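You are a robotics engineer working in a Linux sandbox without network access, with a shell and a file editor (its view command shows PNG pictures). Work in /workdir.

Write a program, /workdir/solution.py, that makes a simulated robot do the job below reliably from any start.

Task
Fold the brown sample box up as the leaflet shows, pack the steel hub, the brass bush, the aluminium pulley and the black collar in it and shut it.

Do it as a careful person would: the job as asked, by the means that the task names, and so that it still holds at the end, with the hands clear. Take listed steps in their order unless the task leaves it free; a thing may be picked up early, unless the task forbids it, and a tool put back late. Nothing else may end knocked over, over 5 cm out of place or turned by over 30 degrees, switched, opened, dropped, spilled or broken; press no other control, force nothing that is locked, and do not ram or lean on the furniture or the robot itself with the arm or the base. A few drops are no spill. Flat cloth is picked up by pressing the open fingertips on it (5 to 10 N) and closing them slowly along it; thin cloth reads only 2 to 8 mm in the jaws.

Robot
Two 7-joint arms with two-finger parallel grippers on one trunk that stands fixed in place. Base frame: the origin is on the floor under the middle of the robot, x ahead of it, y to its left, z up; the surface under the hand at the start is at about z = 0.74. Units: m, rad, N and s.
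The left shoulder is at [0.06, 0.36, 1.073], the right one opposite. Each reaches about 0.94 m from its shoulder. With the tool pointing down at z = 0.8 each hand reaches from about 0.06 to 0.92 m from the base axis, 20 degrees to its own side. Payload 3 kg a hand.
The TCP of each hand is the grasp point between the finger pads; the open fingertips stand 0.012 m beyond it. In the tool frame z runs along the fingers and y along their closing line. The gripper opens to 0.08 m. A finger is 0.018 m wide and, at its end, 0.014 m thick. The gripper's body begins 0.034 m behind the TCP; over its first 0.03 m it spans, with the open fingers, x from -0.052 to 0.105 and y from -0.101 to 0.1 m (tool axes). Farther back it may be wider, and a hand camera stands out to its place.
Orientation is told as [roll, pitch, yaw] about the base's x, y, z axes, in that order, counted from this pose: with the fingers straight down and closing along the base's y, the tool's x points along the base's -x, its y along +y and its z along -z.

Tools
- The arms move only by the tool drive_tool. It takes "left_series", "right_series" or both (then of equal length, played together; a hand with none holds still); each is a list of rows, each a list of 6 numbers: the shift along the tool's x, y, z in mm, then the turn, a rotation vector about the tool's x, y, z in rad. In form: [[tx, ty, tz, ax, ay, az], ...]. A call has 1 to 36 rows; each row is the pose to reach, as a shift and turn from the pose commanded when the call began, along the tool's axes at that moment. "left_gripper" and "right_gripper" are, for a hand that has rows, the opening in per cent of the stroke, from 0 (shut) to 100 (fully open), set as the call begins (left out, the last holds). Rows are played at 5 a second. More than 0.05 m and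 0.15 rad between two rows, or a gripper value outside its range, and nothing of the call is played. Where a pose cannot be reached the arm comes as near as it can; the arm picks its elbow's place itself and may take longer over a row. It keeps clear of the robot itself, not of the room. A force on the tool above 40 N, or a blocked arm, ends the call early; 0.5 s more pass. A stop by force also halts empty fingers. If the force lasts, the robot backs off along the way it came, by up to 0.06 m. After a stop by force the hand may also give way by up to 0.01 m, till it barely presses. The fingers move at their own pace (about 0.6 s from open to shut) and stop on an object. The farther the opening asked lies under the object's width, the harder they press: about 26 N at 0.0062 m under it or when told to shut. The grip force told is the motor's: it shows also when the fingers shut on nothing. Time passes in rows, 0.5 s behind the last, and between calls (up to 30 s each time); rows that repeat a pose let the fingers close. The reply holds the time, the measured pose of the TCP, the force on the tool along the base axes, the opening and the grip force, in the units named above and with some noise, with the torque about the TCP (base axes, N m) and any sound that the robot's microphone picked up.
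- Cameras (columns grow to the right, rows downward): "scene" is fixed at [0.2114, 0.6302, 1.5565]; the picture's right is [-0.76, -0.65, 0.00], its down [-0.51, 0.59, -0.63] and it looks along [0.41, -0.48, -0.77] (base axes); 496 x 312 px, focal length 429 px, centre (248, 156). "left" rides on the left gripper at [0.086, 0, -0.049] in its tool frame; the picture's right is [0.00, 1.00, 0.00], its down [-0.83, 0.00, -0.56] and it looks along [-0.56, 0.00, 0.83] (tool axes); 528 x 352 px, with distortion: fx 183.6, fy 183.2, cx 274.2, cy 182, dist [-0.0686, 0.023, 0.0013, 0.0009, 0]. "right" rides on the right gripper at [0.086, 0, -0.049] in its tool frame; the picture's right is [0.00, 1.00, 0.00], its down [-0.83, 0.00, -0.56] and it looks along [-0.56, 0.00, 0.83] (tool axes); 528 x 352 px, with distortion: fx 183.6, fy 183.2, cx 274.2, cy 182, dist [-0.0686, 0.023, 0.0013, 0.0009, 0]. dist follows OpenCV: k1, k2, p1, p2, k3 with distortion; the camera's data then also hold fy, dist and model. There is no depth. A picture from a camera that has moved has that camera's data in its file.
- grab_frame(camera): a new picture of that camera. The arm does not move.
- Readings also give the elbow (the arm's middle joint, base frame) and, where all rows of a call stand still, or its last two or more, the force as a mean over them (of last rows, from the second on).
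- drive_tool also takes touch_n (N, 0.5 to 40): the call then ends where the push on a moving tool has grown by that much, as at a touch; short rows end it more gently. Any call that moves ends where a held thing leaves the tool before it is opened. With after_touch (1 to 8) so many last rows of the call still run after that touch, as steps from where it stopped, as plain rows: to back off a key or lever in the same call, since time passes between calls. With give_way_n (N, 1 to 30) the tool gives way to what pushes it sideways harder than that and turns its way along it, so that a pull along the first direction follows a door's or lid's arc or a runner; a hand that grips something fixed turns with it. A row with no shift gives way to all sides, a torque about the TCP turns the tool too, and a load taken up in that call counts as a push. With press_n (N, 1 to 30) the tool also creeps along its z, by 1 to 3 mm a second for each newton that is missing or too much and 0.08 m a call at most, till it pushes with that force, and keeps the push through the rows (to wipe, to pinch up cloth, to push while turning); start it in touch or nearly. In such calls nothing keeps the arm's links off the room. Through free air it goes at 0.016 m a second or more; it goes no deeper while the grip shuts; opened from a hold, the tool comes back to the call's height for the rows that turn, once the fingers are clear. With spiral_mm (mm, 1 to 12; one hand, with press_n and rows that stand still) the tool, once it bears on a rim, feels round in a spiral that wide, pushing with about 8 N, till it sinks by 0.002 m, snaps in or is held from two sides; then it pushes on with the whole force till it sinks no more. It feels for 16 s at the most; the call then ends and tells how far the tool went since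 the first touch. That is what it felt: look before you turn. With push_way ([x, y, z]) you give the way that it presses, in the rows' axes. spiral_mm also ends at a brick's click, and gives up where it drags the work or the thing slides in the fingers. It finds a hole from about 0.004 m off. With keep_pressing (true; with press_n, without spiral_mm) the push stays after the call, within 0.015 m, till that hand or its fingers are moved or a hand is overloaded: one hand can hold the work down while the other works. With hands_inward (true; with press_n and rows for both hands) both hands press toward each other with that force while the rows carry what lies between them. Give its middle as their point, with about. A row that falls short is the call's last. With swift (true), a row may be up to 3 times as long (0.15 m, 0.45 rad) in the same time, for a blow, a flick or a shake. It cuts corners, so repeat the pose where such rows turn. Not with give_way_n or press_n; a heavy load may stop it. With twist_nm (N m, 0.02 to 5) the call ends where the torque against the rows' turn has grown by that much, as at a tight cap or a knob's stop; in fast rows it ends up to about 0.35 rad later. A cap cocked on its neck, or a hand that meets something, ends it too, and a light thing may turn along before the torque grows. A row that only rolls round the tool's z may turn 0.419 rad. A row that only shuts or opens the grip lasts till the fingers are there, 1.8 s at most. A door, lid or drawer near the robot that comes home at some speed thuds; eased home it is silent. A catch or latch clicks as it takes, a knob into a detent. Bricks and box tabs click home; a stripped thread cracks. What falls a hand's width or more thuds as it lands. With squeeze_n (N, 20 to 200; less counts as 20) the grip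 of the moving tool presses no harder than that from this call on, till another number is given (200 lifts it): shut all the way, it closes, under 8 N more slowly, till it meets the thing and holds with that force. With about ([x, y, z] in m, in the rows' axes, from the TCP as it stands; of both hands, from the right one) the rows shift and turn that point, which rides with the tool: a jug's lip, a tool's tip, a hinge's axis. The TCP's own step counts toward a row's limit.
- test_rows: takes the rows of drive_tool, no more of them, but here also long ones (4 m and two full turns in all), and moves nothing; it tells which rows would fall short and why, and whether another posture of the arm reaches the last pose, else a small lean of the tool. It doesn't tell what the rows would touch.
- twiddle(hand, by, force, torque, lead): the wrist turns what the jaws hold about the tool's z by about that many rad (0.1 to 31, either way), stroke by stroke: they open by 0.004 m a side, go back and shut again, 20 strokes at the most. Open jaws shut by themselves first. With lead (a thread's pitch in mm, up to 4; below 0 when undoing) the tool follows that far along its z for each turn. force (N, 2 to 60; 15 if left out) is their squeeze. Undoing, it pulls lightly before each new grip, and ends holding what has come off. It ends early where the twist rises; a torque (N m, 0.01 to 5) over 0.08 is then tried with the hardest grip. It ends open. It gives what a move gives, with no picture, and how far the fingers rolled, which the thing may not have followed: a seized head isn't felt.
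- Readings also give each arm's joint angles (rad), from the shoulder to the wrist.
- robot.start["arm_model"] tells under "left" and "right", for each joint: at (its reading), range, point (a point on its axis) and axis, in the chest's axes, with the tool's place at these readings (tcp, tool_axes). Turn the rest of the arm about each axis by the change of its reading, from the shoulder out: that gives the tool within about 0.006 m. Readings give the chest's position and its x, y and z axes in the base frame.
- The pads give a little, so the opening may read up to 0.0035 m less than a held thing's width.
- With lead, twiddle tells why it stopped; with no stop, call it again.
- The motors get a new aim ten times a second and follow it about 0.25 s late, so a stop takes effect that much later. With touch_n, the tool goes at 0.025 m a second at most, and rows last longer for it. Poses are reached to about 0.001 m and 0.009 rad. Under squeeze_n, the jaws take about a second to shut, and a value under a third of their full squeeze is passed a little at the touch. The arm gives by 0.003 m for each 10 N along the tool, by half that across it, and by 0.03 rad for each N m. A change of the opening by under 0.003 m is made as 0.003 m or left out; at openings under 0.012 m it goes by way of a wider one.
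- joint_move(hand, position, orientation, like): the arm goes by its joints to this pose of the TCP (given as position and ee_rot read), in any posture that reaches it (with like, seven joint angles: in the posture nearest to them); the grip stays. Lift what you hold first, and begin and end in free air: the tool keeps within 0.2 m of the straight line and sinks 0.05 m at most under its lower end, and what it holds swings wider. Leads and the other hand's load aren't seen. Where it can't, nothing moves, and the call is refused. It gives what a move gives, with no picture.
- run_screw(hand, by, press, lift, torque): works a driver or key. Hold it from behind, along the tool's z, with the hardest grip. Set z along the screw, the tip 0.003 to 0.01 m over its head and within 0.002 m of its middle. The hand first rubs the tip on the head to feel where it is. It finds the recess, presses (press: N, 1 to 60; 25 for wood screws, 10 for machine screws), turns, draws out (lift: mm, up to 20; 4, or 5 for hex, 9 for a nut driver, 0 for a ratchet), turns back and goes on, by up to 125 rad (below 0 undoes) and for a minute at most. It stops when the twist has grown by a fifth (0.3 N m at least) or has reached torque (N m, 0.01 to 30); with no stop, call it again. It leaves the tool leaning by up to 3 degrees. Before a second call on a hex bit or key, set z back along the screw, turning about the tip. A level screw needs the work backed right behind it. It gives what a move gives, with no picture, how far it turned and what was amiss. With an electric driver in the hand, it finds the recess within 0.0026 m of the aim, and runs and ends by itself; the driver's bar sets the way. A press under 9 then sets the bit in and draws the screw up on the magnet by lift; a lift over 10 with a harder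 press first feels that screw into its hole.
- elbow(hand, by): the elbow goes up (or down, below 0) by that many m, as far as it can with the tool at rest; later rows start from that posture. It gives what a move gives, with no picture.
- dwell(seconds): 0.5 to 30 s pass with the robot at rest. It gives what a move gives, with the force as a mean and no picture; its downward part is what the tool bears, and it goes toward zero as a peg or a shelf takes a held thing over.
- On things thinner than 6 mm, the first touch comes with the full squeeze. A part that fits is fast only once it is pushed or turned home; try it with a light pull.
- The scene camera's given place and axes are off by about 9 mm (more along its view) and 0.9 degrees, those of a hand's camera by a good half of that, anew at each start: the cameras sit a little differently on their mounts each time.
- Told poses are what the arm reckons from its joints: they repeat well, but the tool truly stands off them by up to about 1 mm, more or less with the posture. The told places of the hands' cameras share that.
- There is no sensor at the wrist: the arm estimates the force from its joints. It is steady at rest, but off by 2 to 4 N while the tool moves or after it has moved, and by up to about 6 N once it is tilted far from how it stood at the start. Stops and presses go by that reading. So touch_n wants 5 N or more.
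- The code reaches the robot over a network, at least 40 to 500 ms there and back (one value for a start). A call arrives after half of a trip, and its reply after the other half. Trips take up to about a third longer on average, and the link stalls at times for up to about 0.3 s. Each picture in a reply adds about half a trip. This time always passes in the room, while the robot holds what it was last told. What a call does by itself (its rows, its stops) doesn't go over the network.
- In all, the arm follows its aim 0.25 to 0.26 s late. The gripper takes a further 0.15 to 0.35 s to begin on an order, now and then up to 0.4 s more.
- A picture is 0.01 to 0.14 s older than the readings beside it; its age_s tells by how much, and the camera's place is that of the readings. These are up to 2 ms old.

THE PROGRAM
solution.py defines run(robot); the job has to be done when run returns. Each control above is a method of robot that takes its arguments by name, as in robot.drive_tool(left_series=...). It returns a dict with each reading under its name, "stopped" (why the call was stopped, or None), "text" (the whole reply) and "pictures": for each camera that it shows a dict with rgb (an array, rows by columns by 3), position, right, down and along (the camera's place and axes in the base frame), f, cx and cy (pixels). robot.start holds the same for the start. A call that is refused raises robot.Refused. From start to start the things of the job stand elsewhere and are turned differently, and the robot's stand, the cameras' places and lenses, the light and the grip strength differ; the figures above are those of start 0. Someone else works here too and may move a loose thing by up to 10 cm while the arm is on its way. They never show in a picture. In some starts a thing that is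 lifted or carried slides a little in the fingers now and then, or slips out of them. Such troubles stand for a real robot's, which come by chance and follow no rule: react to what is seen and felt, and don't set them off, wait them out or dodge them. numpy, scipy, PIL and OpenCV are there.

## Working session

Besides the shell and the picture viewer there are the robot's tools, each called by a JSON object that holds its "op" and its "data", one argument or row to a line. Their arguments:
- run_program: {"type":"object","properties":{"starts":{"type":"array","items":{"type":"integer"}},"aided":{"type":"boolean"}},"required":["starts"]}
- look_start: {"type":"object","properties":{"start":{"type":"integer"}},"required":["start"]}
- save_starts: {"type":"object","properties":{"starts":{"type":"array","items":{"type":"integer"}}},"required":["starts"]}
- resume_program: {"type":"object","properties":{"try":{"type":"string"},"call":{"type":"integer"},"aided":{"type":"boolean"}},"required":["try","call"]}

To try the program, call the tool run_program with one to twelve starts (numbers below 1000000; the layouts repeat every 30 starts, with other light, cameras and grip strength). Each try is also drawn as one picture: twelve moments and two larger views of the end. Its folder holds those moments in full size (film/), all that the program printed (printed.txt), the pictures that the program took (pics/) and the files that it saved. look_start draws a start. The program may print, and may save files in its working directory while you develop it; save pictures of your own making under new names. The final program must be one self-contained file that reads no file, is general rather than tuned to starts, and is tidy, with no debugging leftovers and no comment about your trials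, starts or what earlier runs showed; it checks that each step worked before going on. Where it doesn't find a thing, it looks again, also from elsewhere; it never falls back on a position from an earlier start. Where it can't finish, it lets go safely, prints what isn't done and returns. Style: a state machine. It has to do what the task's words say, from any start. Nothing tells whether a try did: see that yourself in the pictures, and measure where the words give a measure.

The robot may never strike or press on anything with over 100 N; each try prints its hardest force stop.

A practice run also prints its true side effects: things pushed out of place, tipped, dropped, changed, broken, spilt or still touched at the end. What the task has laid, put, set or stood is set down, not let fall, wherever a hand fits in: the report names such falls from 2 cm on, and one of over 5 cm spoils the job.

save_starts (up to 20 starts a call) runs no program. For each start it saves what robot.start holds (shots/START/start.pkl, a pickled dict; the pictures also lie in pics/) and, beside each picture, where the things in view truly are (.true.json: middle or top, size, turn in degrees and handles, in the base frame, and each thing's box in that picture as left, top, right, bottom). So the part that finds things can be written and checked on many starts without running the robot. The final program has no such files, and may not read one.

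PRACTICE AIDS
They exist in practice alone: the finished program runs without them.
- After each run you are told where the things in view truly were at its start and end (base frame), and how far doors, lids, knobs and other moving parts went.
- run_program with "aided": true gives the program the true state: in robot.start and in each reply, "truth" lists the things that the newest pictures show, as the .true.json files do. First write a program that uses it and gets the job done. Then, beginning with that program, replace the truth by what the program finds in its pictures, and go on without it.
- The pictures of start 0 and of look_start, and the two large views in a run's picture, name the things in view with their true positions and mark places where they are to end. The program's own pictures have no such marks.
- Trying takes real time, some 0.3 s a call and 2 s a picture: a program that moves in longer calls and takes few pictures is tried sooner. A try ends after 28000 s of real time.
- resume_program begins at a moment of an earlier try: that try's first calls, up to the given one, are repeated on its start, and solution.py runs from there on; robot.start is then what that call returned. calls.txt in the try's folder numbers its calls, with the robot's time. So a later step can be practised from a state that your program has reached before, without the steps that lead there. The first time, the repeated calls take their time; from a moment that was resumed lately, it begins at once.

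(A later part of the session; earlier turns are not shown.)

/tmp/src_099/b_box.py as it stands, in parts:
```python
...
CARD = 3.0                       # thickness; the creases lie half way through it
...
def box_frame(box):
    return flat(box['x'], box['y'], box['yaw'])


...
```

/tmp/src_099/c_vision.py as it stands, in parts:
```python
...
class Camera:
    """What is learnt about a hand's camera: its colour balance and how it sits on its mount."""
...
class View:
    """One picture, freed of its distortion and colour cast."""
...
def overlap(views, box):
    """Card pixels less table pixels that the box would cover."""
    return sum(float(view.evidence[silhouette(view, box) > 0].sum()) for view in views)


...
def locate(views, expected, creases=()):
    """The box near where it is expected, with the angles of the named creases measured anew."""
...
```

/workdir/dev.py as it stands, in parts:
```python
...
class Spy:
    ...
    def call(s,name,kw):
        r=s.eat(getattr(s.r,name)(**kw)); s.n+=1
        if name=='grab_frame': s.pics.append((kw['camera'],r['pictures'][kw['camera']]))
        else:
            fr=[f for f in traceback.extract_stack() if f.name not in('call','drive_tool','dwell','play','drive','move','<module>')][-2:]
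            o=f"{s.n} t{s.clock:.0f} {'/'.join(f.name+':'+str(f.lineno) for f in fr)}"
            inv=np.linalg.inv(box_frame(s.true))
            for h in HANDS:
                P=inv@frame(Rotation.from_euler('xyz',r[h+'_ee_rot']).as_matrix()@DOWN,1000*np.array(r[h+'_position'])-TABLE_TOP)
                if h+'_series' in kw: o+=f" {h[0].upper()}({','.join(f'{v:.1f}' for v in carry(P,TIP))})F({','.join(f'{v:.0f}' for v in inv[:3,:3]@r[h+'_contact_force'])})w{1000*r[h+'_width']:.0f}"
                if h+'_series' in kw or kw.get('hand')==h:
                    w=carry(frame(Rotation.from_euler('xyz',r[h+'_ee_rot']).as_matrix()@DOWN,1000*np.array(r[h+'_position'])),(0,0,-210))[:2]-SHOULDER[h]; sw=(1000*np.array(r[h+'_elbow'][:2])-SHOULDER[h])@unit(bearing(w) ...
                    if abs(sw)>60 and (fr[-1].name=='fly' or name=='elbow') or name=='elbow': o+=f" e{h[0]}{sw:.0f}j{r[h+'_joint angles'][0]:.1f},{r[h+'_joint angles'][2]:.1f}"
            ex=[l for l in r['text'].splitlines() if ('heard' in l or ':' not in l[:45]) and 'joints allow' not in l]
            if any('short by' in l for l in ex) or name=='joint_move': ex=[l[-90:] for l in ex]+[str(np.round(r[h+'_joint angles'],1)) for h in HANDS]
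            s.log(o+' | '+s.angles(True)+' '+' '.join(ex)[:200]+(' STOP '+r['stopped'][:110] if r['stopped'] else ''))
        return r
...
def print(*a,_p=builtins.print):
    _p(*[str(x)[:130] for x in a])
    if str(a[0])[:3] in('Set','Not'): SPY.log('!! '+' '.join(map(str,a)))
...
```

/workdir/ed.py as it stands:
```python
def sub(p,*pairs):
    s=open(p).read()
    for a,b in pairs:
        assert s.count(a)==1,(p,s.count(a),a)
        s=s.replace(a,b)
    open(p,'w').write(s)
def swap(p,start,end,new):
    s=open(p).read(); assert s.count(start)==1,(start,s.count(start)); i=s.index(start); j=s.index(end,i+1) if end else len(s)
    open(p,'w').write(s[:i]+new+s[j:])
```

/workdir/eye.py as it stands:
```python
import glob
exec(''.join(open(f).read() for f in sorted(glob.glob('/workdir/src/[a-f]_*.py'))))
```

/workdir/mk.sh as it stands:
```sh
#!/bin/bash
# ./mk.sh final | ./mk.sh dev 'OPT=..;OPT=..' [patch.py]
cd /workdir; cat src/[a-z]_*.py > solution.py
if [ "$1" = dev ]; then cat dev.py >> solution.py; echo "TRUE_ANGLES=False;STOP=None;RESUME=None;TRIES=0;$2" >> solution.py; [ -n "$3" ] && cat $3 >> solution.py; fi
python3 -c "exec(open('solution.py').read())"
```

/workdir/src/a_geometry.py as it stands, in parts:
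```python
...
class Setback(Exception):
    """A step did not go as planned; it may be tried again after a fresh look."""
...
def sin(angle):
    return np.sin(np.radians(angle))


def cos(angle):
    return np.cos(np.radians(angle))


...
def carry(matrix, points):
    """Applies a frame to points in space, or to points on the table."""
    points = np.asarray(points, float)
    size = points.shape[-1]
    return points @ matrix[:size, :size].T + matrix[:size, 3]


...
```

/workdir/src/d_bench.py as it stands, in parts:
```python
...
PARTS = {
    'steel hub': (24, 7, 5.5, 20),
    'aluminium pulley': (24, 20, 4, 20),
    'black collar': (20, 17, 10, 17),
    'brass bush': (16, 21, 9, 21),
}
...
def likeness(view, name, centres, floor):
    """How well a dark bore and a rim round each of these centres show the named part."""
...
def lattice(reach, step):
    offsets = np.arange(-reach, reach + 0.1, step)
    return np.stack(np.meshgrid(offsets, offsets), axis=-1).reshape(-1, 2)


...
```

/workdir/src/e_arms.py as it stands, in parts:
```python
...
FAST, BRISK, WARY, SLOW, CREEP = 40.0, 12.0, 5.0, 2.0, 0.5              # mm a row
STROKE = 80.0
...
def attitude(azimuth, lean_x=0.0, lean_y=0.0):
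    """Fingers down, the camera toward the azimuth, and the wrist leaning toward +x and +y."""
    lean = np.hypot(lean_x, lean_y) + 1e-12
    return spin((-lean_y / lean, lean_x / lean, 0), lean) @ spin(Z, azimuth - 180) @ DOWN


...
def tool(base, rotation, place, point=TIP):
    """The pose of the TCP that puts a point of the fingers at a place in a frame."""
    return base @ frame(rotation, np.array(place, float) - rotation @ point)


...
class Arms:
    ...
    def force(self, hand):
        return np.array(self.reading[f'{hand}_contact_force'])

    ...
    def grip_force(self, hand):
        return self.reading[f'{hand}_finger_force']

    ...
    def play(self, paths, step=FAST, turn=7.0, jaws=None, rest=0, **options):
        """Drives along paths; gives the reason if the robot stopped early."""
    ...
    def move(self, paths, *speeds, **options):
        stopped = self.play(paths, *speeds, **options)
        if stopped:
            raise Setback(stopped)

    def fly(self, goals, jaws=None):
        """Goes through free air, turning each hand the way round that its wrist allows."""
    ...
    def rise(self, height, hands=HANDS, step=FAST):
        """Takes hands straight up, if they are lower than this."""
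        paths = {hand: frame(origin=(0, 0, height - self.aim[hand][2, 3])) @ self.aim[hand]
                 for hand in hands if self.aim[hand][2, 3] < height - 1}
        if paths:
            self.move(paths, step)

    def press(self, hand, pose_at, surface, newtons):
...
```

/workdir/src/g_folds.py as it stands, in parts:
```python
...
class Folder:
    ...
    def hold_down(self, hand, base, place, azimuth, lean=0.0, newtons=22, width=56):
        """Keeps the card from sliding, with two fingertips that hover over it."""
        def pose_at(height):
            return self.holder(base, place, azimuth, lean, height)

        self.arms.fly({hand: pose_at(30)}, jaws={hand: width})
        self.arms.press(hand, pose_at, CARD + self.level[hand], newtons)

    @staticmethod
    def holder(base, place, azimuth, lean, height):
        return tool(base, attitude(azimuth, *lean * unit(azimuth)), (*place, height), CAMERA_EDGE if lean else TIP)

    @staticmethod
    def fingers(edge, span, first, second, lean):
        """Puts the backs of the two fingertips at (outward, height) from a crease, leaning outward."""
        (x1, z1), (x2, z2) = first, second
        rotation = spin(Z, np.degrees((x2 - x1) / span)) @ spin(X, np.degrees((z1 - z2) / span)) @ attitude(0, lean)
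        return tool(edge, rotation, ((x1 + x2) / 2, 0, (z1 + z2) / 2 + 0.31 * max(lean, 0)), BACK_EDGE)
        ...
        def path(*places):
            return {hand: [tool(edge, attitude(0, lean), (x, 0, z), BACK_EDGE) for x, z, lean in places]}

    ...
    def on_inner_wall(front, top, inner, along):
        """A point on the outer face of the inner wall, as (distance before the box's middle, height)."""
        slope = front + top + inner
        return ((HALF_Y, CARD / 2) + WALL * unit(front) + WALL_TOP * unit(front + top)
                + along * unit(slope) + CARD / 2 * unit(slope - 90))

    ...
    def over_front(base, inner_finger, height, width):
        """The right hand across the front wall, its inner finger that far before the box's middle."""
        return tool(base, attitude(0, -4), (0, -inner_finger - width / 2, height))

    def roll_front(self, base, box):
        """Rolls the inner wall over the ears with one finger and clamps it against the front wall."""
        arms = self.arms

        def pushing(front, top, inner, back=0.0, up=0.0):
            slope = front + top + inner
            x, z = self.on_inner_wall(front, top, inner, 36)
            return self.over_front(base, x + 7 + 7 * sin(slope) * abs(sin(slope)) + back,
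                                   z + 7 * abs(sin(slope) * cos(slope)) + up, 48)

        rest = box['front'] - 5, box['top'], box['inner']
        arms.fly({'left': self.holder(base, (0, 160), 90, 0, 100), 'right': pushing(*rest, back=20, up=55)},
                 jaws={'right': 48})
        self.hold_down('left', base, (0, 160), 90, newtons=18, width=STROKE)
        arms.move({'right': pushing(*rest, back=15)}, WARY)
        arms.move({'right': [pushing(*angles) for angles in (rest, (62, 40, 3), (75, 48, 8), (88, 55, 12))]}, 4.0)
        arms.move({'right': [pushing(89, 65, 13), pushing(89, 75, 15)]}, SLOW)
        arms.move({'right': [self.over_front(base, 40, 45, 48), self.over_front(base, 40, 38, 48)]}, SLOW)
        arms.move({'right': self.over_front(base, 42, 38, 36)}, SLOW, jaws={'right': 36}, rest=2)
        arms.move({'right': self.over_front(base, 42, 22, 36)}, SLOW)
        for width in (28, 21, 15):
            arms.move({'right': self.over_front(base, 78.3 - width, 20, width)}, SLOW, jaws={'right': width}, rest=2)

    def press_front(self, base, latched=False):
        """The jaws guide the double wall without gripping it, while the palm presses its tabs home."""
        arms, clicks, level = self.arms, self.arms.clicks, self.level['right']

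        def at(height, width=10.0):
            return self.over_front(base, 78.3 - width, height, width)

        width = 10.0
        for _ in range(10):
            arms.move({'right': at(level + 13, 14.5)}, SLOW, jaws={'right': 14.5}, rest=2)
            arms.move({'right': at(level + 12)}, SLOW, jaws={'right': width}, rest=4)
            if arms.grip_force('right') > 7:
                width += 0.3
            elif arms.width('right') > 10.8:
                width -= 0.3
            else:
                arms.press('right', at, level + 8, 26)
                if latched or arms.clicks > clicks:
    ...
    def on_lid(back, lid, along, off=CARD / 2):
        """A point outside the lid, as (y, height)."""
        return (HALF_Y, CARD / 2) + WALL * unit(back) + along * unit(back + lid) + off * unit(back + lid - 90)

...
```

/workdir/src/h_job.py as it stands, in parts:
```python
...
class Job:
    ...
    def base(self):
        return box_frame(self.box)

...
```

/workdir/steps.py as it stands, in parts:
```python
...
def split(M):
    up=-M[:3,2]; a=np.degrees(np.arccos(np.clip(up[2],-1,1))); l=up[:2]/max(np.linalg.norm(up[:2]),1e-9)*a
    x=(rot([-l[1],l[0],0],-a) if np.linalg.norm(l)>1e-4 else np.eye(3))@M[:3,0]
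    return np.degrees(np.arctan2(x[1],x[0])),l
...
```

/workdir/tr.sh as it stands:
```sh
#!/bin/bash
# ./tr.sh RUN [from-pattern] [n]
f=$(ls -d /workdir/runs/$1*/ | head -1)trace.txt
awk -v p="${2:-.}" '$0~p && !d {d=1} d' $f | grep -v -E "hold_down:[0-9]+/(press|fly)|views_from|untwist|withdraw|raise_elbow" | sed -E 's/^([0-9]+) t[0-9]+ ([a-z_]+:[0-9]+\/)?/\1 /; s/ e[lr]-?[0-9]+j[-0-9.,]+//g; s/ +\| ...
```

```bash
cd /workdir; sed -n 628,672p runs/101_start10/trace.txt | cut -c1-140; cat > v/inbox2.py <<'E'
import sys,pickle,glob; sys.path.insert(0,'/workdir')
from eye import *
ims=[]
for f in sorted(glob.glob('/workdir/runs/10[01]_*/rec.pkl')):
    seen=set()
    for r in pickle.load(open(f,'rb')):
        if r['kind']!='part' or not r['floor'] or r['n'] in seen: continue
        seen.add(r['n']); c=Camera(); c.balance,c.mount=r['cams']['right']; v=View(c,r['pics'][0]); base=box_frame(r['true'])
        C=lattice(68,2.); C=C[np.abs(C[:,1])<58]
        P={k:carry(np.linalg.inv(base),q[:2]) for k,q in r['parts'].items()}; P={k:q for k,q in P.items() if (np.abs(q)<80).all()}
        d=np.array([np.linalg.norm(C-q,axis=1) for q in P.values()]+[np.full(len(C),99)]); o=f.split('/')[-2]+f" {r['n']}"
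        for n in PARTS:
            s=likeness(v,n,carry(base,C),CARD); own=[s[np.linalg.norm(C-P[n],axis=1)<5].max()] if n in P else [np.nan]
            fr=np.where(d.min(0)>30,s,0); o+=f" {n[:3]} {own[0]:.2f}/{fr.max():.2f}"+(str(C[fr.argmax()]) if fr.max()>.1 else '')
        print(o)
        if f.split('/')[-2] in('101_start14','101_start10') and len(P)==3: ims.append(r['pics'][0]['rgb'])
cv2.imwrite('/tmp/inbox.png',np.hstack(ims[:2])[...,::-1])
E
python3 v/inbox2.py
```

```text
643 t1471 take:1402/rise:722 R(33.4,-28.5,137.6)F(-1,2,1)w53 |  
644 t1473 take:1403/fly:676 R(223.3,-79.9,151.2)F(-1,1,2)w53 |  
645 t1474 views_from:1333/fly:676 R(223.2,-79.6,91.0)F(-1,0,1)w80 |  
# [646] part brass bush [-0.6 -0.2]
   brass bush -> [ 657. -324.   10.]
647 t1476 take:1408/grasp:1415 R(221.4,-79.4,60.9)F(-2,-1,1)w50 |  
648 t1478 take:1408/grasp:1416 R(221.9,-79.5,12.4)F(-2,-0,2)w50 |  
649 t1480 take:1408/grasp:1418 R(221.5,-79.3,3.8)F(-2,-0,3)w50 |  
650 t1482 grasp:1419/grip:715 R(221.6,-79.3,4.0)F(-1,-0,3)w0 |  
651 t1484 grasp:1424/grip:715 R(221.6,-79.3,4.0)F(-1,0,3)w50 |  
652 t1488 take:1408/grasp:1425 R(221.4,-78.8,61.4)F(-2,0,1)w50 |  
653 t1488 take:1402/rise:722 R(221.6,-80.4,139.3)F(-2,1,0)w50 |  
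654 t1489 take:1403/fly:676 R(221.1,-79.8,151.1)F(-2,1,2)w50 |  
655 t1491 views_from:1333/fly:676 R(221.3,-79.5,91.1)F(-2,-0,1)w80 |  
# [656] part brass bush [75.  54.8]
657 t1492 take:1402/rise:722 R(220.7,-79.9,138.3)F(-1,1,1)w80 |  
658 t1493 take:1403/fly:676 R(183.9,-56.5,150.9)F(-2,-1,1)w80 |  
659 t1494 views_from:1333/fly:676 R(183.5,-55.9,90.2)F(-1,0,2)w80 |  
# [660] part black collar [ 0.  -1.6]
661 t1495 take:1402/rise:722 R(183.7,-56.4,138.5)F(-1,-0,-0)w80 |  
662 t1497 take:1403/fly:676 R(159.5,-31.1,151.3)F(-3,-0,2)w80 |  
663 t1498 views_from:1333/fly:676 R(159.8,-30.5,90.9)F(-3,-0,2)w80 |  
# [664] part black collar [ 0.8 -1.2]
665 t1500 take:1408/grasp:1415 R(160.1,-30.1,60.8)F(-1,0,2)w58 |  
666 t1502 take:1408/grasp:1416 R(160.4,-29.7,12.0)F(-1,-0,1)w58 |  
667 t1504 take:1408/grasp:1418 R(160.5,-29.1,4.4)F(-2,1,3)w58 |  
668 t1506 grasp:1419/grip:715 R(160.4,-29.2,4.3)F(-2,1,3)w40 |  
   black collar -> [ 722. -234.   21.]
669 t1508 take:1408/grasp:1422 R(160.9,-29.9,16.9)F(-3,0,-0)w40 |  
   black collar -> [ 721. -235.   73.]
670 t1510 pack_part:1492/rise:722 R(160.5,-30.2,68.4)F(-2,-0,-1)w40 |  
   black collar -> [576. -89.  72.]
671 t1513 pack_part:1496/fly:676 R(-37.9,29.6,68.3)F(-3,0,-1)w40 |  
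   black collar -> [576. -89.  22.]
672 t1516 pack_part:1497/put:1431 R(-37.8,29.6,17.9)F(-2,1,0)w40 |  
   black collar -> [576. -90.  12.]
673 t1520 pack_part:1497/put:1432 R(-37.8,29.0,7.7)F(-3,-1,4)w40 |  
674 t1522 put:1434/grip:715 R(-37.8,29.2,6.6)F(-2,0,1)w45 |  
675 t1523 pack_part:1497/put:1435 R(-38.3,29.1,31.1)F(-2,2,1)w45 |  
676 t1524 put:1436/rise:722 R(-39.1,29.1,98.4)F(-1,1,-1)w45 |  
677 t1525 take:1402/rise:722 R(-38.4,29.4,137.6)F(-2,-0,2)w45 |  
678 t1528 take:1403/fly:676 R(158.4,-32.5,150.6)F(-2,-0,1)w45 |  
679 t1529 views_from:1333/fly:676 R(158.5,-32.0,90.8)F(-2,-1,2)w80 |  
# [680] part None None
681 t1530 look:1358/rise:722 R(157.9,-31.9,178.4)F(-1,1,0)w80 |  Traceback (most recent call last):
  File "/workdir/v/inbox2.py", line 8, in <module>
    seen.add(r['n']); c=Camera(); c.balance,c.mount=r['cams']['right']; v=View(c,r['pics'][0]); base=box_frame(r['true'])
                                                                          ~~~~^^^^^^^^^^^^^^^^
  File "<string>", line 221, in __init__
TypeError: tuple indices must be integers or slices, not str
```

```bash
cd /workdir; sed -i "s/r\['pics'\]\[0\]/r['pics'][0][1]/g" v/inbox2.py; python3 v/inbox2.py
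```

```text
101_start10 606 ste nan/0.03 alu nan/0.04 bla nan/0.03 bra nan/0.04
101_start10 687 ste 0.66/0.11[ -6. -48.] alu 0.90/0.13[ -8. -48.] bla 0.92/0.09 bra nan/0.14[-22.   6.]
101_start14 612 ste nan/0.01 alu nan/0.01 bla nan/0.11[-68. -56.] bra nan/0.08
101_start14 680 ste 0.74/0.06 alu 0.75/0.04 bla nan/0.11[-68. -56.] bra 0.44/0.08
101_start17 529 ste nan/0.01 alu nan/0.01 bla nan/0.06 bra nan/0.08
101_start17 568 ste nan/0.08 alu 0.87/0.09 bla nan/0.08 bra nan/0.09
101_start17 607 ste 0.77/0.09 alu 0.88/0.10 bla nan/0.08 bra nan/0.10
101_start17 636 ste 0.77/0.08 alu 0.87/0.10[-20. -56.] bla nan/0.07 bra 0.54/0.11[-14. -54.]
101_start17 665 ste 0.76/0.09 alu 0.88/0.11[ -8. -46.] bla 0.34/0.09 bra 0.54/0.12[-14. -54.]
101_start20 528 ste nan/0.01 alu nan/0.01 bla nan/0.06 bra nan/0.07
101_start20 596 ste 0.84/0.05 alu 0.75/0.06 bla nan/0.09 bra 0.41/0.08
101_start5 551 ste nan/0.01 alu nan/0.02 bla nan/0.03 bra nan/0.05
101_start5 630 ste 0.57/0.08 alu 0.89/0.08 bla 0.39/0.06 bra 0.85/0.09
101_start6 657 ste nan/0.01 alu nan/0.01 bla nan/0.02 bra nan/0.01
101_start6 698 ste nan/0.13[-28. -56.] alu 0.90/0.14[-28. -56.] bla nan/0.10[-24. -56.] bra nan/0.13[-20. -54.]
101_start6 760 ste 0.76/0.11[-28. -56.] alu 0.88/0.13[-28. -56.] bla 0.35/0.08 bra 0.55/0.15[-20. -54.]
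101_start9 645 ste nan/0.02 alu nan/0.01 bla nan/0.02 bra nan/0.02
101_start9 685 ste nan/0.05 alu 0.82/0.03 bla nan/0.07 bra nan/0.09
101_start9 745 ste 0.60/0.07 alu 0.82/0.06 bla 0.35/0.06 bra 0.53/0.08
```

View /tmp/inbox.png

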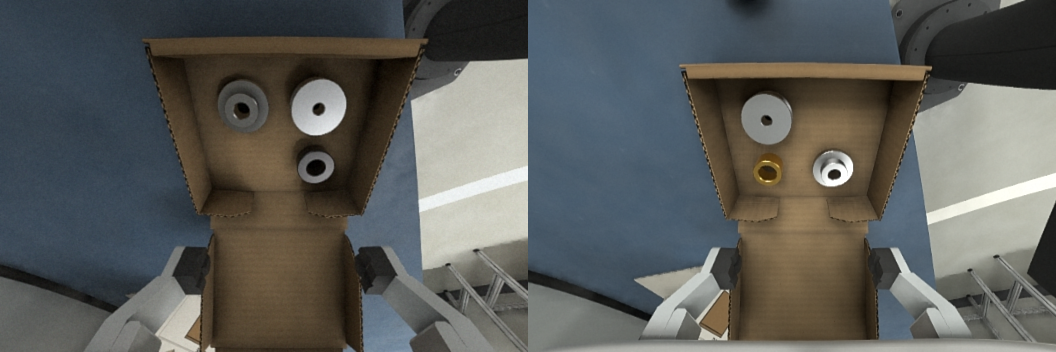

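```bash
cd /workdir; cat > v/ontable.py <<'E'
import sys,pickle,glob; sys.path.insert(0,'/workdir')
from eye import *
from collections import defaultdict
T=defaultdict(list); F=[]; W=[]
for f in sorted(glob.glob('/workdir/runs/099_*/rec.pkl')+glob.glob('/workdir/runs/10[01]_*/rec.pkl')):
    for r in pickle.load(open(f,'rb')):
        if r['kind']!='part' or r['floor']: continue
        c=Camera(); c.balance,c.mount=r['cams']['right']; v=View(c,r['pics'][0][1])
        C=r['place']+lattice(70,2.); P={k:q[:2] for k,q in r['parts'].items()}
        d=np.array([np.linalg.norm(C-q,axis=1) for q in P.values()]); S={n:likeness(v,n,C,0.) for n in PARTS}
        for n,q in P.items():
            if np.linalg.norm(q-r['place'])<36:
                near=np.linalg.norm(C-q,axis=1)<5; sc={m:S[m][near].max() for m in PARTS}; T[n].append(round(float(sc[n]),2))
                if max(sc,key=sc.get)!=n: W.append((f.split('/')[-2],r['n'],n,{m[:3]:round(float(s),2) for m,s in sc.items()}))
        F.append(round(float(max(S[n][d.min(0)>8].max() for n in PARTS)),2))
for n in T: print(n,sorted(T[n])[:14],len(T[n]))
print('false',sorted(F)[::-1][:25]); print(W)
E
python3 v/ontable.py
```

```text
steel hub [0.33, 0.34, 0.4, 0.41, 0.44, 0.45, 0.46, 0.46, 0.47, 0.48, 0.48, 0.5, 0.51, 0.52] 33
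aluminium pulley [0.41, 0.42, 0.42, 0.43, 0.48, 0.51, 0.52, 0.53, 0.53, 0.55, 0.57, 0.57, 0.6, 0.6] 25
brass bush [0.67, 0.69, 0.72, 0.74, 0.74, 0.75, 0.77, 0.78, 0.78, 0.8, 0.82, 0.83, 0.83, 0.83] 33
black collar [0.37, 0.39, 0.39, 0.4, 0.45, 0.5, 0.51, 0.51, 0.53, 0.54, 0.57, 0.58, 0.58, 0.59] 22
false [0.37, 0.37, 0.34, 0.34, 0.33, 0.31, 0.27, 0.27, 0.26, 0.26, 0.25, 0.24, 0.24, 0.24, 0.23, 0.23, 0.23, 0.22, 0.22, 0.22, 0.22, 0.22, 0.21, 0.21, 0.21]
[]
```

```bash
cd /workdir; cp -r src /tmp/src_101; cat ed.py; cat > /tmp/e1.py <<'E'
import sys; sys.path.insert(0,'/workdir')
from ed import *
sub('/workdir/dev.py',("w{1000*r[h+'_width']:.0f}\"","w{1000*r[h+'_width']:.{int(0.002<r[h+'_width']<.017)}f}\"+(f\"g{r[h+'_finger_force']:.0f}\" if 0.002<r[h+'_width']<.017 else '')"))
sub('/workdir/src/e_arms.py',("""        if paths:
            self.move(paths, step)
""","""        if paths and self.play(paths, step) and self.reading['stopped']:
            raise Setback(self.reading['stopped'])
"""))
swap('/workdir/src/g_folds.py',"    def roll_front(self","    @staticmethod\n    def on_lid(",'''    def roll_front(self, base, box):
        """Rolls the inner wall over the ears with one finger and clamps it against the front wall."""
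        arms = self.arms

        def pushing(front, top, inner, back=0.0, up=0.0):
            slope = front + top + inner
            x, z = self.on_inner_wall(front, top, inner, 36)
            return self.over_front(base, x + 7 + 7 * sin(slope) * abs(sin(slope)) + back,
                                   z + 7 * abs(sin(slope) * cos(slope)) + up, 48)

        def astride(outer_finger, height, width):
            return tool(base, attitude(0, -4, -25), (0, -outer_finger, height), (0, width / 2, 12))

        rest = box['front'] - 5, box['top'], box['inner']
        bent_over = sum(rest) > 115
        arms.fly({'left': self.holder(base, (0, 160), 90, 0, 100),
                  'right': astride(130, 100, 60) if bent_over else pushing(*rest, back=20, up=55)},
                 jaws={'right': 60 if bent_over else 48})
        self.hold_down('left', base, (0, 160), 90, newtons=18, width=STROKE)
        if bent_over:
            arms.move({'right': [astride(130, 36, 60), astride(80, 36, 60)]}, 4.0)
            arms.move({'right': astride(80, 38, 36)}, 3.0, jaws={'right': 36}, rest=2)
        else:
            arms.move({'right': pushing(*rest, back=15)}, WARY)
            arms.move({'right': [pushing(*angles) for angles in (rest, (62, 40, 3), (75, 48, 8), (88, 55, 12))]}, 4.0)
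            arms.move({'right': [pushing(89, 65, 13), pushing(89, 75, 15)]}, SLOW)
            arms.move({'right': [self.over_front(base, 40, 45, 48), self.over_front(base, 40, 38, 48)]}, SLOW)
        arms.move({'right': self.over_front(base, 42, 38, 36)}, SLOW, 2.0, jaws={'right': 36}, rest=2)
        arms.move({'right': self.over_front(base, 42, 22, 36)}, SLOW)
        for width in (28, 21, 16):
            arms.move({'right': self.over_front(base, 78.3 - width, 20, width)}, SLOW, jaws={'right': width}, rest=2)

    def press_front(self, base, latched=False):
        """The jaws guide the double wall without gripping it, while the palm presses its tabs home."""
        arms, clicks, level = self.arms, self.arms.clicks, self.level['right']

        def at(height, width, outward=0.0):
            return self.over_front(base, 78.3 - width + outward, level + height, width)

        def press_home(newtons):
            # The inner finger is kept bearing on the inner wall, which holds the tabs over their slots.
            height, outward, unloaded = 7.0, 1.5, arms.force('right')
            for _ in range(7):
                arms.move({'right': at(height, 10.0, outward)}, CREEP if height == 7 else 1.0, rest=1)
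                _, across, load = base[:3, :3].T @ (arms.force('right') - unloaded)
                if arms.clicks > clicks and load > 12 or latched and load > newtons - 3:
                    return
                height -= np.clip((newtons - load) / 3.2, 0, 2.5)
                outward += np.clip((4 - across) / 3, -1.5, 1.5)

        width = 11.0
        for attempt in range(10):
            arms.move({'right': at(13, 16)}, SLOW, jaws={'right': 16}, rest=2)
            arms.move({'right': at(12, 10)}, SLOW, jaws={'right': width}, rest=4)
            if arms.grip_force('right') > 7:
                width += 0.4
            elif arms.width('right') > 12.5:
                width -= 0.4
            else:
                press_home(min(24 + 3 * attempt, 31))
                if latched or arms.clicks > clicks:
                    break
        arms.move({'right': at(13, 10)}, SLOW, jaws={'right': 18}, rest=2)
        arms.rise(100, ['right'], WARY)
        arms.rise(100, step=BRISK)

''')
E
python3 /tmp/e1.py; grep -n '== lock_front' runs/101_start{1,2,5,14}/trace.txt | cut -c1-120; ./mk.sh dev 'TRIES=1;STOP="fold_wings";RESUME=("101_start2",287)'
```

```text
def sub(p,*pairs):
    s=open(p).read()
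    for a,b in pairs:
        assert s.count(a)==1,(p,s.count(a),a)
        s=s.replace(a,b)
    open(p,'w').write(s)
def swap(p,start,end,new):
    s=open(p).read(); assert s.count(start)==1,(start,s.count(start)); i=s.index(start); j=s.index(end,i+1) if end else len(s)
    open(p,'w').write(s[:i]+new+s[j:])
runs/101_start1/trace.txt:308:# [313] == lock_front Ls84 Rs85 Lf84 Rf84 Lb84 Rb84 F30 Top27
runs/101_start1/trace.txt:362:# [366] == lock_front Ls85 Rs85 Lf85 Rf84 Lb84 Rb84 F52 Top32 In73
runs/101_start2/trace.txt:274:# [287] == lock_front Ls84 Rs85 Lf84 Rf83 Lb85 Rb86 F30 Top23
runs/101_start2/trace.txt:334:# [347] == lock_front Ls85 Rs86 Lf84 Rf84 Lb84 Rb85 F52 Top38 In71
runs/101_start2/trace.txt:353:# [365] == lock_front Ls85 Rs88 Lf84 Rf83 Lb84 Rb85 F46 Top38 In71
runs/101_start5/trace.txt:289:# [309] == lock_front Ls84 Rs86 Lf85 Rf83 Lb84 Rb84 F30 Top25
runs/101_start5/trace.txt:353:# [372] == lock_front Ls89 Rs89 Lf90 Rf90 Lb84 Rb83 F90 Top81 In98
runs/101_start14/trace.txt:364:# [374] == lock_front Ls86 Rs84 Lf85 Rf84 Lb85 Rb85 F31 Top22
runs/101_start14/trace.txt:430:# [439] == lock_front Ls89 Rs89 Lf90 Rf90 Lb85 Rb84 F90 Top80 In99
```

```bash
cd /workdir; ./mk.sh dev 'TRIES=1;STOP="fold_wings";RESUME=("101_start2",347)'
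```

```text
(no output)
```

{"op": "resume_program", "data": {
  "try": "101_start2",
  "call": 347,
  "aided": true
}}

```text
start 2: the program ran to its end; ended at 941 s after 41 calls; force stops 0; side effects: none; picture: runs/102_start2/film.png
truly, at the start (base frame, m): brown sample box middle [0.477, 0.178, 0.741], turned -12.0 degrees; steel hub middle [0.376, -0.114, 0.75], turned 135.0 degrees; brown sample box inside top [0.478, 0.18, 0.743], turned -12.0 degrees; brass bush middle [0.52, -0.146, 0.75], turned 39.0 degrees; aluminium pulley middle [0.689, -0.07, 0.75], turned 175.0 degrees; black collar middle [0.48, -0.245, 0.748], turned 100.0 degrees; brown sample box right lid wing middle [0.618, 0.352, 0.741], turned to 0.0 degrees (shut 90.0, open 0.0); leaflet middle [0.8, 0.218, 0.873], turned -79.0 degrees; brown sample box right back ear middle [0.607, 0.253, 0.741], turned to 0.0 degrees (shut 90.0, open 0.0); brown sample box lid middle [0.519, 0.37, 0.741], turned to 0.0 degrees (shut 90.0, open 0.0); brown sample box back wall middle [0.499, 0.277, 0.741], turned to -0.0 degrees (shut 90.0, open 0.0); brown sample box lid flap middle [0.539, 0.459, 0.741], turned to 0.0 degrees (shut 90.0, open 0.0); brown sample box right side middle [0.586, 0.155, 0.741], turned to 0.0 degrees (shut 90.0, open 0.0); brown sample box left lid wing middle [0.422, 0.394, 0.741], turned to 0.0 degrees (shut 90.0, open 0.0); brown sample box left back ear middle [0.391, 0.3, 0.741], turned to 0.0 degrees (shut 90.0, open 0.0); brown sample box inner wall middle [0.444, 0.027, 0.741], turned to 0.0 degrees (shut 90.0, open 0.0)
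truly, at the end (base frame, m): brown sample box middle [0.447, 0.021, 0.742], turned -25.0 degrees; steel hub middle [0.345, -0.247, 0.75], turned 135.0 degrees; brown sample box inside top [0.448, 0.022, 0.743], turned -25.0 degrees; brass bush middle [0.581, -0.179, 0.75], turned 40.0 degrees; aluminium pulley middle [0.689, -0.07, 0.75], turned 175.0 degrees; black collar middle [0.501, -0.266, 0.748], turned 101.0 degrees; brown sample box wall top middle [0.416, -0.046, 0.79], turned to 80.7 degrees (shut 90.0, open 0.0); brown sample box front wall middle [0.415, -0.049, 0.766], turned to 89.5 degrees (shut 90.0, open 0.0); brown sample box inner wall middle [0.418, -0.042, 0.767], turned to 98.3 degrees (shut 90.0, open 0.0); brown sample box left front ear middle [0.364, -0.021, 0.766], turned to 89.6 degrees (shut 90.0, open 0.0); brown sample box right front ear middle [0.468, -0.07, 0.766], turned to 89.6 degrees (shut 90.0, open 0.0); brown sample box lid flap middle [0.569, 0.281, 0.742], turned to 0.4 degrees (shut 90.0, open 0.0); brown sample box lid middle [0.53, 0.198, 0.741], turned to 0.0 degrees (shut 90.0, open 0.0); brown sample box left side middle [0.368, 0.058, 0.766], turned to 88.8 degrees (shut 90.0, open 0.0); brown sample box left lid wing middle [0.441, 0.244, 0.742], turned to 0.1 degrees (shut 90.0, open 0.0); brown sample box right side middle [0.526, -0.016, 0.766], turned to 88.8 degrees (shut 90.0, open 0.0)
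truly, parts that move: brown sample box right lid wing turns from 90 (shut) to 0 (open) degrees: 0 at the start, 0 to 0.1 on the way, 0.1 at the end; brown sample box right back ear turns from 90 (shut) to 0 (open) degrees: 0 at the start, -16.6 to 144.1 on the way, 84.7 at the end; brown sample box lid turns from 90 (shut) to 0 (open) degrees: 0 at the start, 0 to 1.4 on the way, 0 at the end; brown sample box back wall turns from 90 (shut) to 0 (open) degrees: -0 at the start, -0.9 to 6.1 on the way, -0 at the end; brown sample box lid flap turns from 90 (shut) to 0 (open) degrees: 0 at the start, 0 to 0.4 on the way, 0.4 at the end; brown sample box right side turns from 90 (shut) to 0 (open) degrees: 0 at the start, 0 to 143.6 on the way, 88.8 at the end; brown sample box left lid wing turns from 90 (shut) to 0 (open) degrees: 0 at the start, 0 to 0.1 on the way, 0.1 at the end; brown sample box left back ear turns from 90 (shut) to 0 (open) degrees: 0 at the start, -12.9 to 143.8 on the way, 84.1 at the end
[347] == lock_front Ls85 Rs86 Lf84 Rf84 Lb84 Rb85 F52 Top38 In71
[388] == fold_wings Ls89 Rs89 Lf90 Rf90 Lb84 Rb85 F90 Top81 In98
The box is folded, packed and shut.
[388] end Ls89 Rs89 Lf90 Rf90 Lb84 Rb85 F90 Top81 In98 clicks2 [  20.5 -285.7   10. ] [ 205.7 -124.4   10. ] [257.5  20.1  10. ] [
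```

```bash
cd /workdir; ./tr.sh 102_start2 . 70 150
```

```text
# [347] == lock_front Ls85 Rs86 Lf84 Rf84 Lb84 Rb85 F52 Top38 In71
# [350] look err(-0.7,0.6,0.2) fit0.93 F52-2 Top38-30 In71+31
351 fly:676 L(-0.3,161.1,99.7)F(-1,0,1)w80 R(0.1,-102.1,112.6)F(-1,2,-1)w60
357 roll_front:1142 R(-0.5,-52.9,49.0)F(-2,-2,1)w60 | Lf89 Rf89 F87 B-0 
358 roll_front:1143 R(-0.7,-64.4,45.7)F(-1,0,-0)w36 | F84 B1 
359 roll_front:1149 R(-1.0,-60.4,38.1)F(-2,-3,2)w36 | Lf92 Rf92 F89 Top41 In82 B-0 
360 roll_front:1150 R(-0.5,-60.0,23.9)F(-0,-2,5)w36 | F90 In96 
361 roll_front:1152 R(-1.4,-64.6,22.4)F(0,0,-0)w29 | Lf89 Rf89 F88 Top48 In102  STOP stopped in row 4 (right hand): the held thing left the tool; the 
362 roll_front:1152 R(-1.6,-65.6,20.7)F(-0,-0,2)w28 | Top50 In101 
363 roll_front:1152 R(-1.4,-68.5,20.2)F(-0,2,1)w22 | Top53 In106 
364 roll_front:1152 R(-1.7,-70.8,20.1)F(-0,-0,-0)w15.3g3 | F90 Top56 In113  STOP stopped in row 4 (right hand): the held thing left the tool; the comm
365 roll_front:1152 R(-1.7,-70.8,20.1)F(-0,0,-0)w15.3g4
366 press_front:1174 R(-1.9,-70.8,14.1)F(-2,-2,4)w15.0g2 | Top58 
367 press_front:1175 R(-1.9,-71.0,12.7)F(0,0,2)w14.6g2
368 press_front:1174 R(-2.0,-70.0,13.2)F(1,0,0)w16.0g1
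369 press_front:1175 R(-2.1,-70.7,12.6)F(0,-1,0)w13.9g2 | In114 
370 press_front:1174 R(-2.0,-70.9,13.4)F(-1,0,0)w14.6g2
371 press_front:1175 R(-2.2,-73.5,12.5)F(-2,1,0)w9.2g6 | F90 Top61 In119 
372 press_home:1165 R(-2.7,-73.0,8.5)F(-2,0,5)w10.5g1 | Top62 In115 
373 press_home:1165 R(-2.8,-73.2,8.5)F(-1,4,10)w10.5g2 | Top63 
374 press_home:1165 R(-2.5,-73.3,7.0)F(-1,2,14)w9.9g0 | Top77 In102 
375 press_home:1165 R(-2.2,-73.3,6.7)F(-3,4,19)w10.2g1 | F90 Top81 In99 heard: click, click
376 press_front:1184 R(-2.7,-72.2,13.4)F(-0,0,-0)w18
377 rise:721 R(-3.1,-72.0,88.0)F(-1,1,-1)w18
378 rise:721 L(-3.8,162.7,94.6)F(-0,1,1)w80 | Ls89 
# [388] look err(-0.5,0.2,0.0) fit0.91 F90+4
# [388] == fold_wings Ls89 Rs89 Lf90 Rf90 Lb84 Rb85 F90 Top81 In98
# [388] end Ls89 Rs89 Lf90 Rf90 Lb84 Rb85 F90 Top81 In98 clicks2 [  20.5 -285.7   10. ] [ 205.7 -124.4   10. ] [257.5  20.1  10. ] [ 169.9 -237.     8
```

```bash
cd /workdir; sed -n 1,94p src/c_vision.py; cat > v/hyp.py <<'E'
import sys,pickle,glob; sys.path.insert(0,'/workdir')
from eye import *
G=[dict(front=30,top=27,inner=0),dict(front=52,top=36,inner=72),dict(front=90,top=80,inner=99)]
for f in sorted(glob.glob('/workdir/runs/10[12]_*/rec.pkl')):
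    for r in pickle.load(open(f,'rb')):
        if r['kind']!='locate' or 'front' not in r['creases'] or r['true']['front']<10: continue
        vs=[]
        for h,p in r['pics']:
            c=Camera(); c.balance,c.mount=r['cams'][h]; vs.append(View(c,p))
        T=r['true']; o=f.split('/')[-2][4:]+f" {r['n']} true {T['front']:.0f},{T['top']:.0f},{T['inner']:.0f}"
        for g in G:
            b,fit=locate(vs,{**r['prior'],**g},('front',)); o+=f" | {b['front']:.0f} fit{fit:.2f} ov{overlap(vs,b)/100:.0f}"
        print(o,flush=True)
E
timeout 550 python3 v/hyp.py
```

```text
# ---------------------------------------------------------------- seeing the box

CARD_TINT, TABLE_TINT = 0.12, -0.05   # (red - blue) / (red + blue): over this card, under that table


class Camera:
    """What is learnt about a hand's camera: its colour balance and how it sits on its mount."""

    def __init__(self):
        self.balance = None
        self.mount = np.zeros(6)


class View:
    """One picture, freed of its distortion and colour cast."""

    def __init__(self, camera, picture):
        self.camera = camera
        self.told = frame(np.column_stack([picture[axis] for axis in ('right', 'down', 'along')]),
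                          1000 * np.array(picture['position']) - TABLE_TOP)
        self.focal = np.array([picture['f'], picture['fy']])
        self.centre = np.array([picture['cx'], picture['cy']]) - 0.5
        lens = np.array([[self.focal[0], 0, self.centre[0]], [0, self.focal[1], self.centre[1]], [0, 0, 1]])
        rgb = cv2.undistort(picture['rgb'].astype(np.float32), lens, np.array(picture['dist'], float)) + 2
        if camera.balance is None:
            camera.balance = self.finger_colour(rgb)
        self.rgb = cv2.GaussianBlur(rgb / camera.balance, (0, 0), 0.6)
        red, blue = self.rgb[..., 0], self.rgb[..., 2]
        self.tint = (red - blue) / (red + blue)
        self.shade = np.log(self.rgb.mean(axis=2))
        smooth = cv2.GaussianBlur(self.tint, (0, 0), 1.0)
        self.evidence = (smooth > CARD_TINT).astype(np.float32) - (smooth < TABLE_TINT)

    def finger_colour(self, rgb):
        """The colour of the grey links of the open fingers, which serves as white."""
        patches = []
        for side in (-1, 1):
            u, v = (self.centre + self.focal * (0.80 * side, 0.75)).astype(int)
            patches.append(rgb[v - 10:v + 10, u - 10:u + 10].reshape(-1, 3))
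        pixels = np.concatenate(patches)
        return np.median(pixels / pixels.mean(axis=1, keepdims=True), axis=0).astype(np.float32)

    def place(self, mount=None):
        mount = self.camera.mount if mount is None else mount
        return self.told @ frame(Rotation.from_rotvec(mount[3:], degrees=True).as_matrix(), mount[:3])

    def project(self, points, mount=None):
        place = self.place(mount)
        local = (points - place[:3, 3]) @ place[:3, :3]
        return local[..., :2] / np.maximum(local[..., 2:], 5.0) * self.focal + self.centre

    def holds(self, pixels, border=0):
        limit = np.array(self.tint.shape[::-1]) - 1 - border
        return ((pixels >= border) & (pixels <= limit)).all(axis=-1)


def sample(image, pixels):
    return cv2.remap(image, pixels.astype(np.float32), None, cv2.INTER_LINEAR, borderMode=cv2.BORDER_REPLICATE)


def silhouette(view, box):
    mask = np.zeros(view.tint.shape, np.uint8)
    corners = [carry(matrix, points) for matrix, points in zip(panel_frames(box), CORNERS)]
    pixels = np.round(8 * view.project(np.concatenate(corners))).astype(np.int32)
    for panel in np.split(pixels, np.cumsum([len(points) for points in corners])[:-1]):
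        cv2.fillConvexPoly(mask, cv2.convexHull(panel), 1, shift=3)
    return mask


def overlap(views, box):
    """Card pixels less table pixels that the box would cover."""
    return sum(float(view.evidence[silhouette(view, box) > 0].sum()) for view in views)


def climb(score, values, keys, steps):
    """Pattern search: changes one value at a time while the score grows."""
    best = score(values)
    for step in steps:
        improved = True
        while improved:
            improved = False
            for key in keys:
                for sign in (1, -1):
                    trial = {**values, key: values[key] + sign * step * (0.4 if key == 'yaw' else 1)}
                    result = score(trial)
                    if result > best:
                        best, values, improved = result, trial, True
                        break
    return values, best


def contours(view, box):
    """The rim samples that bound the box in a view.

start1 313 true 30,27,1 | 30 fit0.88 ov435 | 14 fit0.81 ov421 | 9 fit0.83 ov415
start1 316 true 30,27,1 | 30 fit0.88 ov435 | 12 fit0.80 ov422 | 7 fit0.83 ov415
start1 369 true 52,32,73 | 113 fit0.60 ov377 | 50 fit0.78 ov389 | 50 fit0.74 ov388
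start10 380 true 31,25,1 | 29 fit0.84 ov467 | 12 fit0.77 ov452 | 5 fit0.80 ov444
start10 383 true 31,25,1 | 29 fit0.83 ov469 | 10 fit0.76 ov454 | 3 fit0.79 ov444
start10 429 true 90,81,98 | 117 fit0.69 ov392 | 101 fit0.67 ov392 | 95 fit0.67 ov392
start14 374 true 31,22,1 | 29 fit0.80 ov445 | 13 fit0.74 ov432 | 8 fit0.78 ov423
start14 377 true 31,22,1 | 29 fit0.78 ov445 | 12 fit0.73 ov431 | 7 fit0.77 ov424
start14 442 true 90,80,99 | 117 fit0.71 ov377 | 101 fit0.69 ov377 | 96 fit0.69 ov377
start17 330 true 28,26,1 | 29 fit0.90 ov481 | 9 fit0.83 ov467 | 1 fit0.85 ov457
start17 333 true 28,26,1 | 29 fit0.89 ov480 | 7 fit0.85 ov466 | -2 fit0.83 ov455
start17 373 true 90,80,99 | 118 fit0.91 ov409 | 102 fit0.94 ov410 | 96 fit0.93 ov410
start2 287 true 30,23,1 | 28 fit0.90 ov480 | -1 fit0.84 ov465 | -23 fit0.83 ov450
start2 290 true 30,23,1 | 28 fit0.89 ov480 | -3 fit0.83 ov465 | -24 fit0.81 ov451
start2 342 true 52,38,71 | 50 fit0.74 ov406 | 50 fit0.93 ov422 | 51 fit0.88 ov419
start2 350 true 52,38,71 | 50 fit0.76 ov407 | 50 fit0.94 ov424 | 50 fit0.90 ov421
start2 369 true 46,38,71 | 45 fit0.74 ov411 | 45 fit0.87 ov428 | 45 fit0.90 ov425
start20 311 true 29,28,1 | 31 fit0.88 ov463 | 17 fit0.81 ov449 | 13 fit0.85 ov442
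start20 314 true 29,28,1 | 31 fit0.89 ov462 | 16 fit0.81 ov448 | 12 fit0.85 ov441
start20 359 true 90,80,99 | 118 fit0.88 ov396 | 103 fit0.89 ov397 | 99 fit0.90 ov397
start21 299 true 30,25,1 | 28 fit0.85 ov458 | 6 fit0.84 ov445 | -4 fit0.82 ov435
start21 302 true 30,25,1 | 28 fit0.84 ov460 | 3 fit0.83 ov446 | -12 fit0.80 ov435
start21 349 true 90,81,98 | 118 fit0.81 ov387 | 102 fit0.88 ov389 | 97 fit0.89 ov389
start5 309 true 30,25,1 | 29 fit0.89 ov469 | 11 fit0.80 ov455 | 4 fit0.83 ov447
start5 312 true 30,25,1 | 29 fit0.88 ov470 | 8 fit0.79 ov457 | 0 fit0.80 ov447
start5 375 true 90,81,98 | 118 fit0.73 ov396 | 102 fit0.71 ov396 | 97 fit0.71 ov396
start6 420 true 31,24,1 | 29 fit0.82 ov451 | 12 fit0.74 ov438 | 7 fit0.76 ov430
start6 423 true 31,24,1 | 29 fit0.83 ov450 | 12 fit0.75 ov438 | 6 fit0.77 ov430
start6 487 true 90,77,102 | 118 fit0.82 ov388 | 103 fit0.83 ov388 | 99 fit0.85 ov388
start9 382 true 31,24,1 | 29 fit0.83 ov450 | 12 fit0.78 ov436 | 6 fit0.80 ov428
start9 385 true 31,24,1 | 29 fit0.83 ov450 | 11 fit0.79 ov436 | 5 fit0.80 ov428
start9 431 true 90,80,99 | 118 fit0.88 ov384 | 103 fit0.89 ov384 | 99 fit0.89 ov384
start2 350 true 52,38,71 | 50 fit0.76 ov408 | 50 fit0.94 ov424 | 50 fit0.89 ov421
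start2 388 true 90,81,98 | 117 fit0.87 ov398 | 100 fit0.90 ov399 | 93 fit0.91 ov400
```

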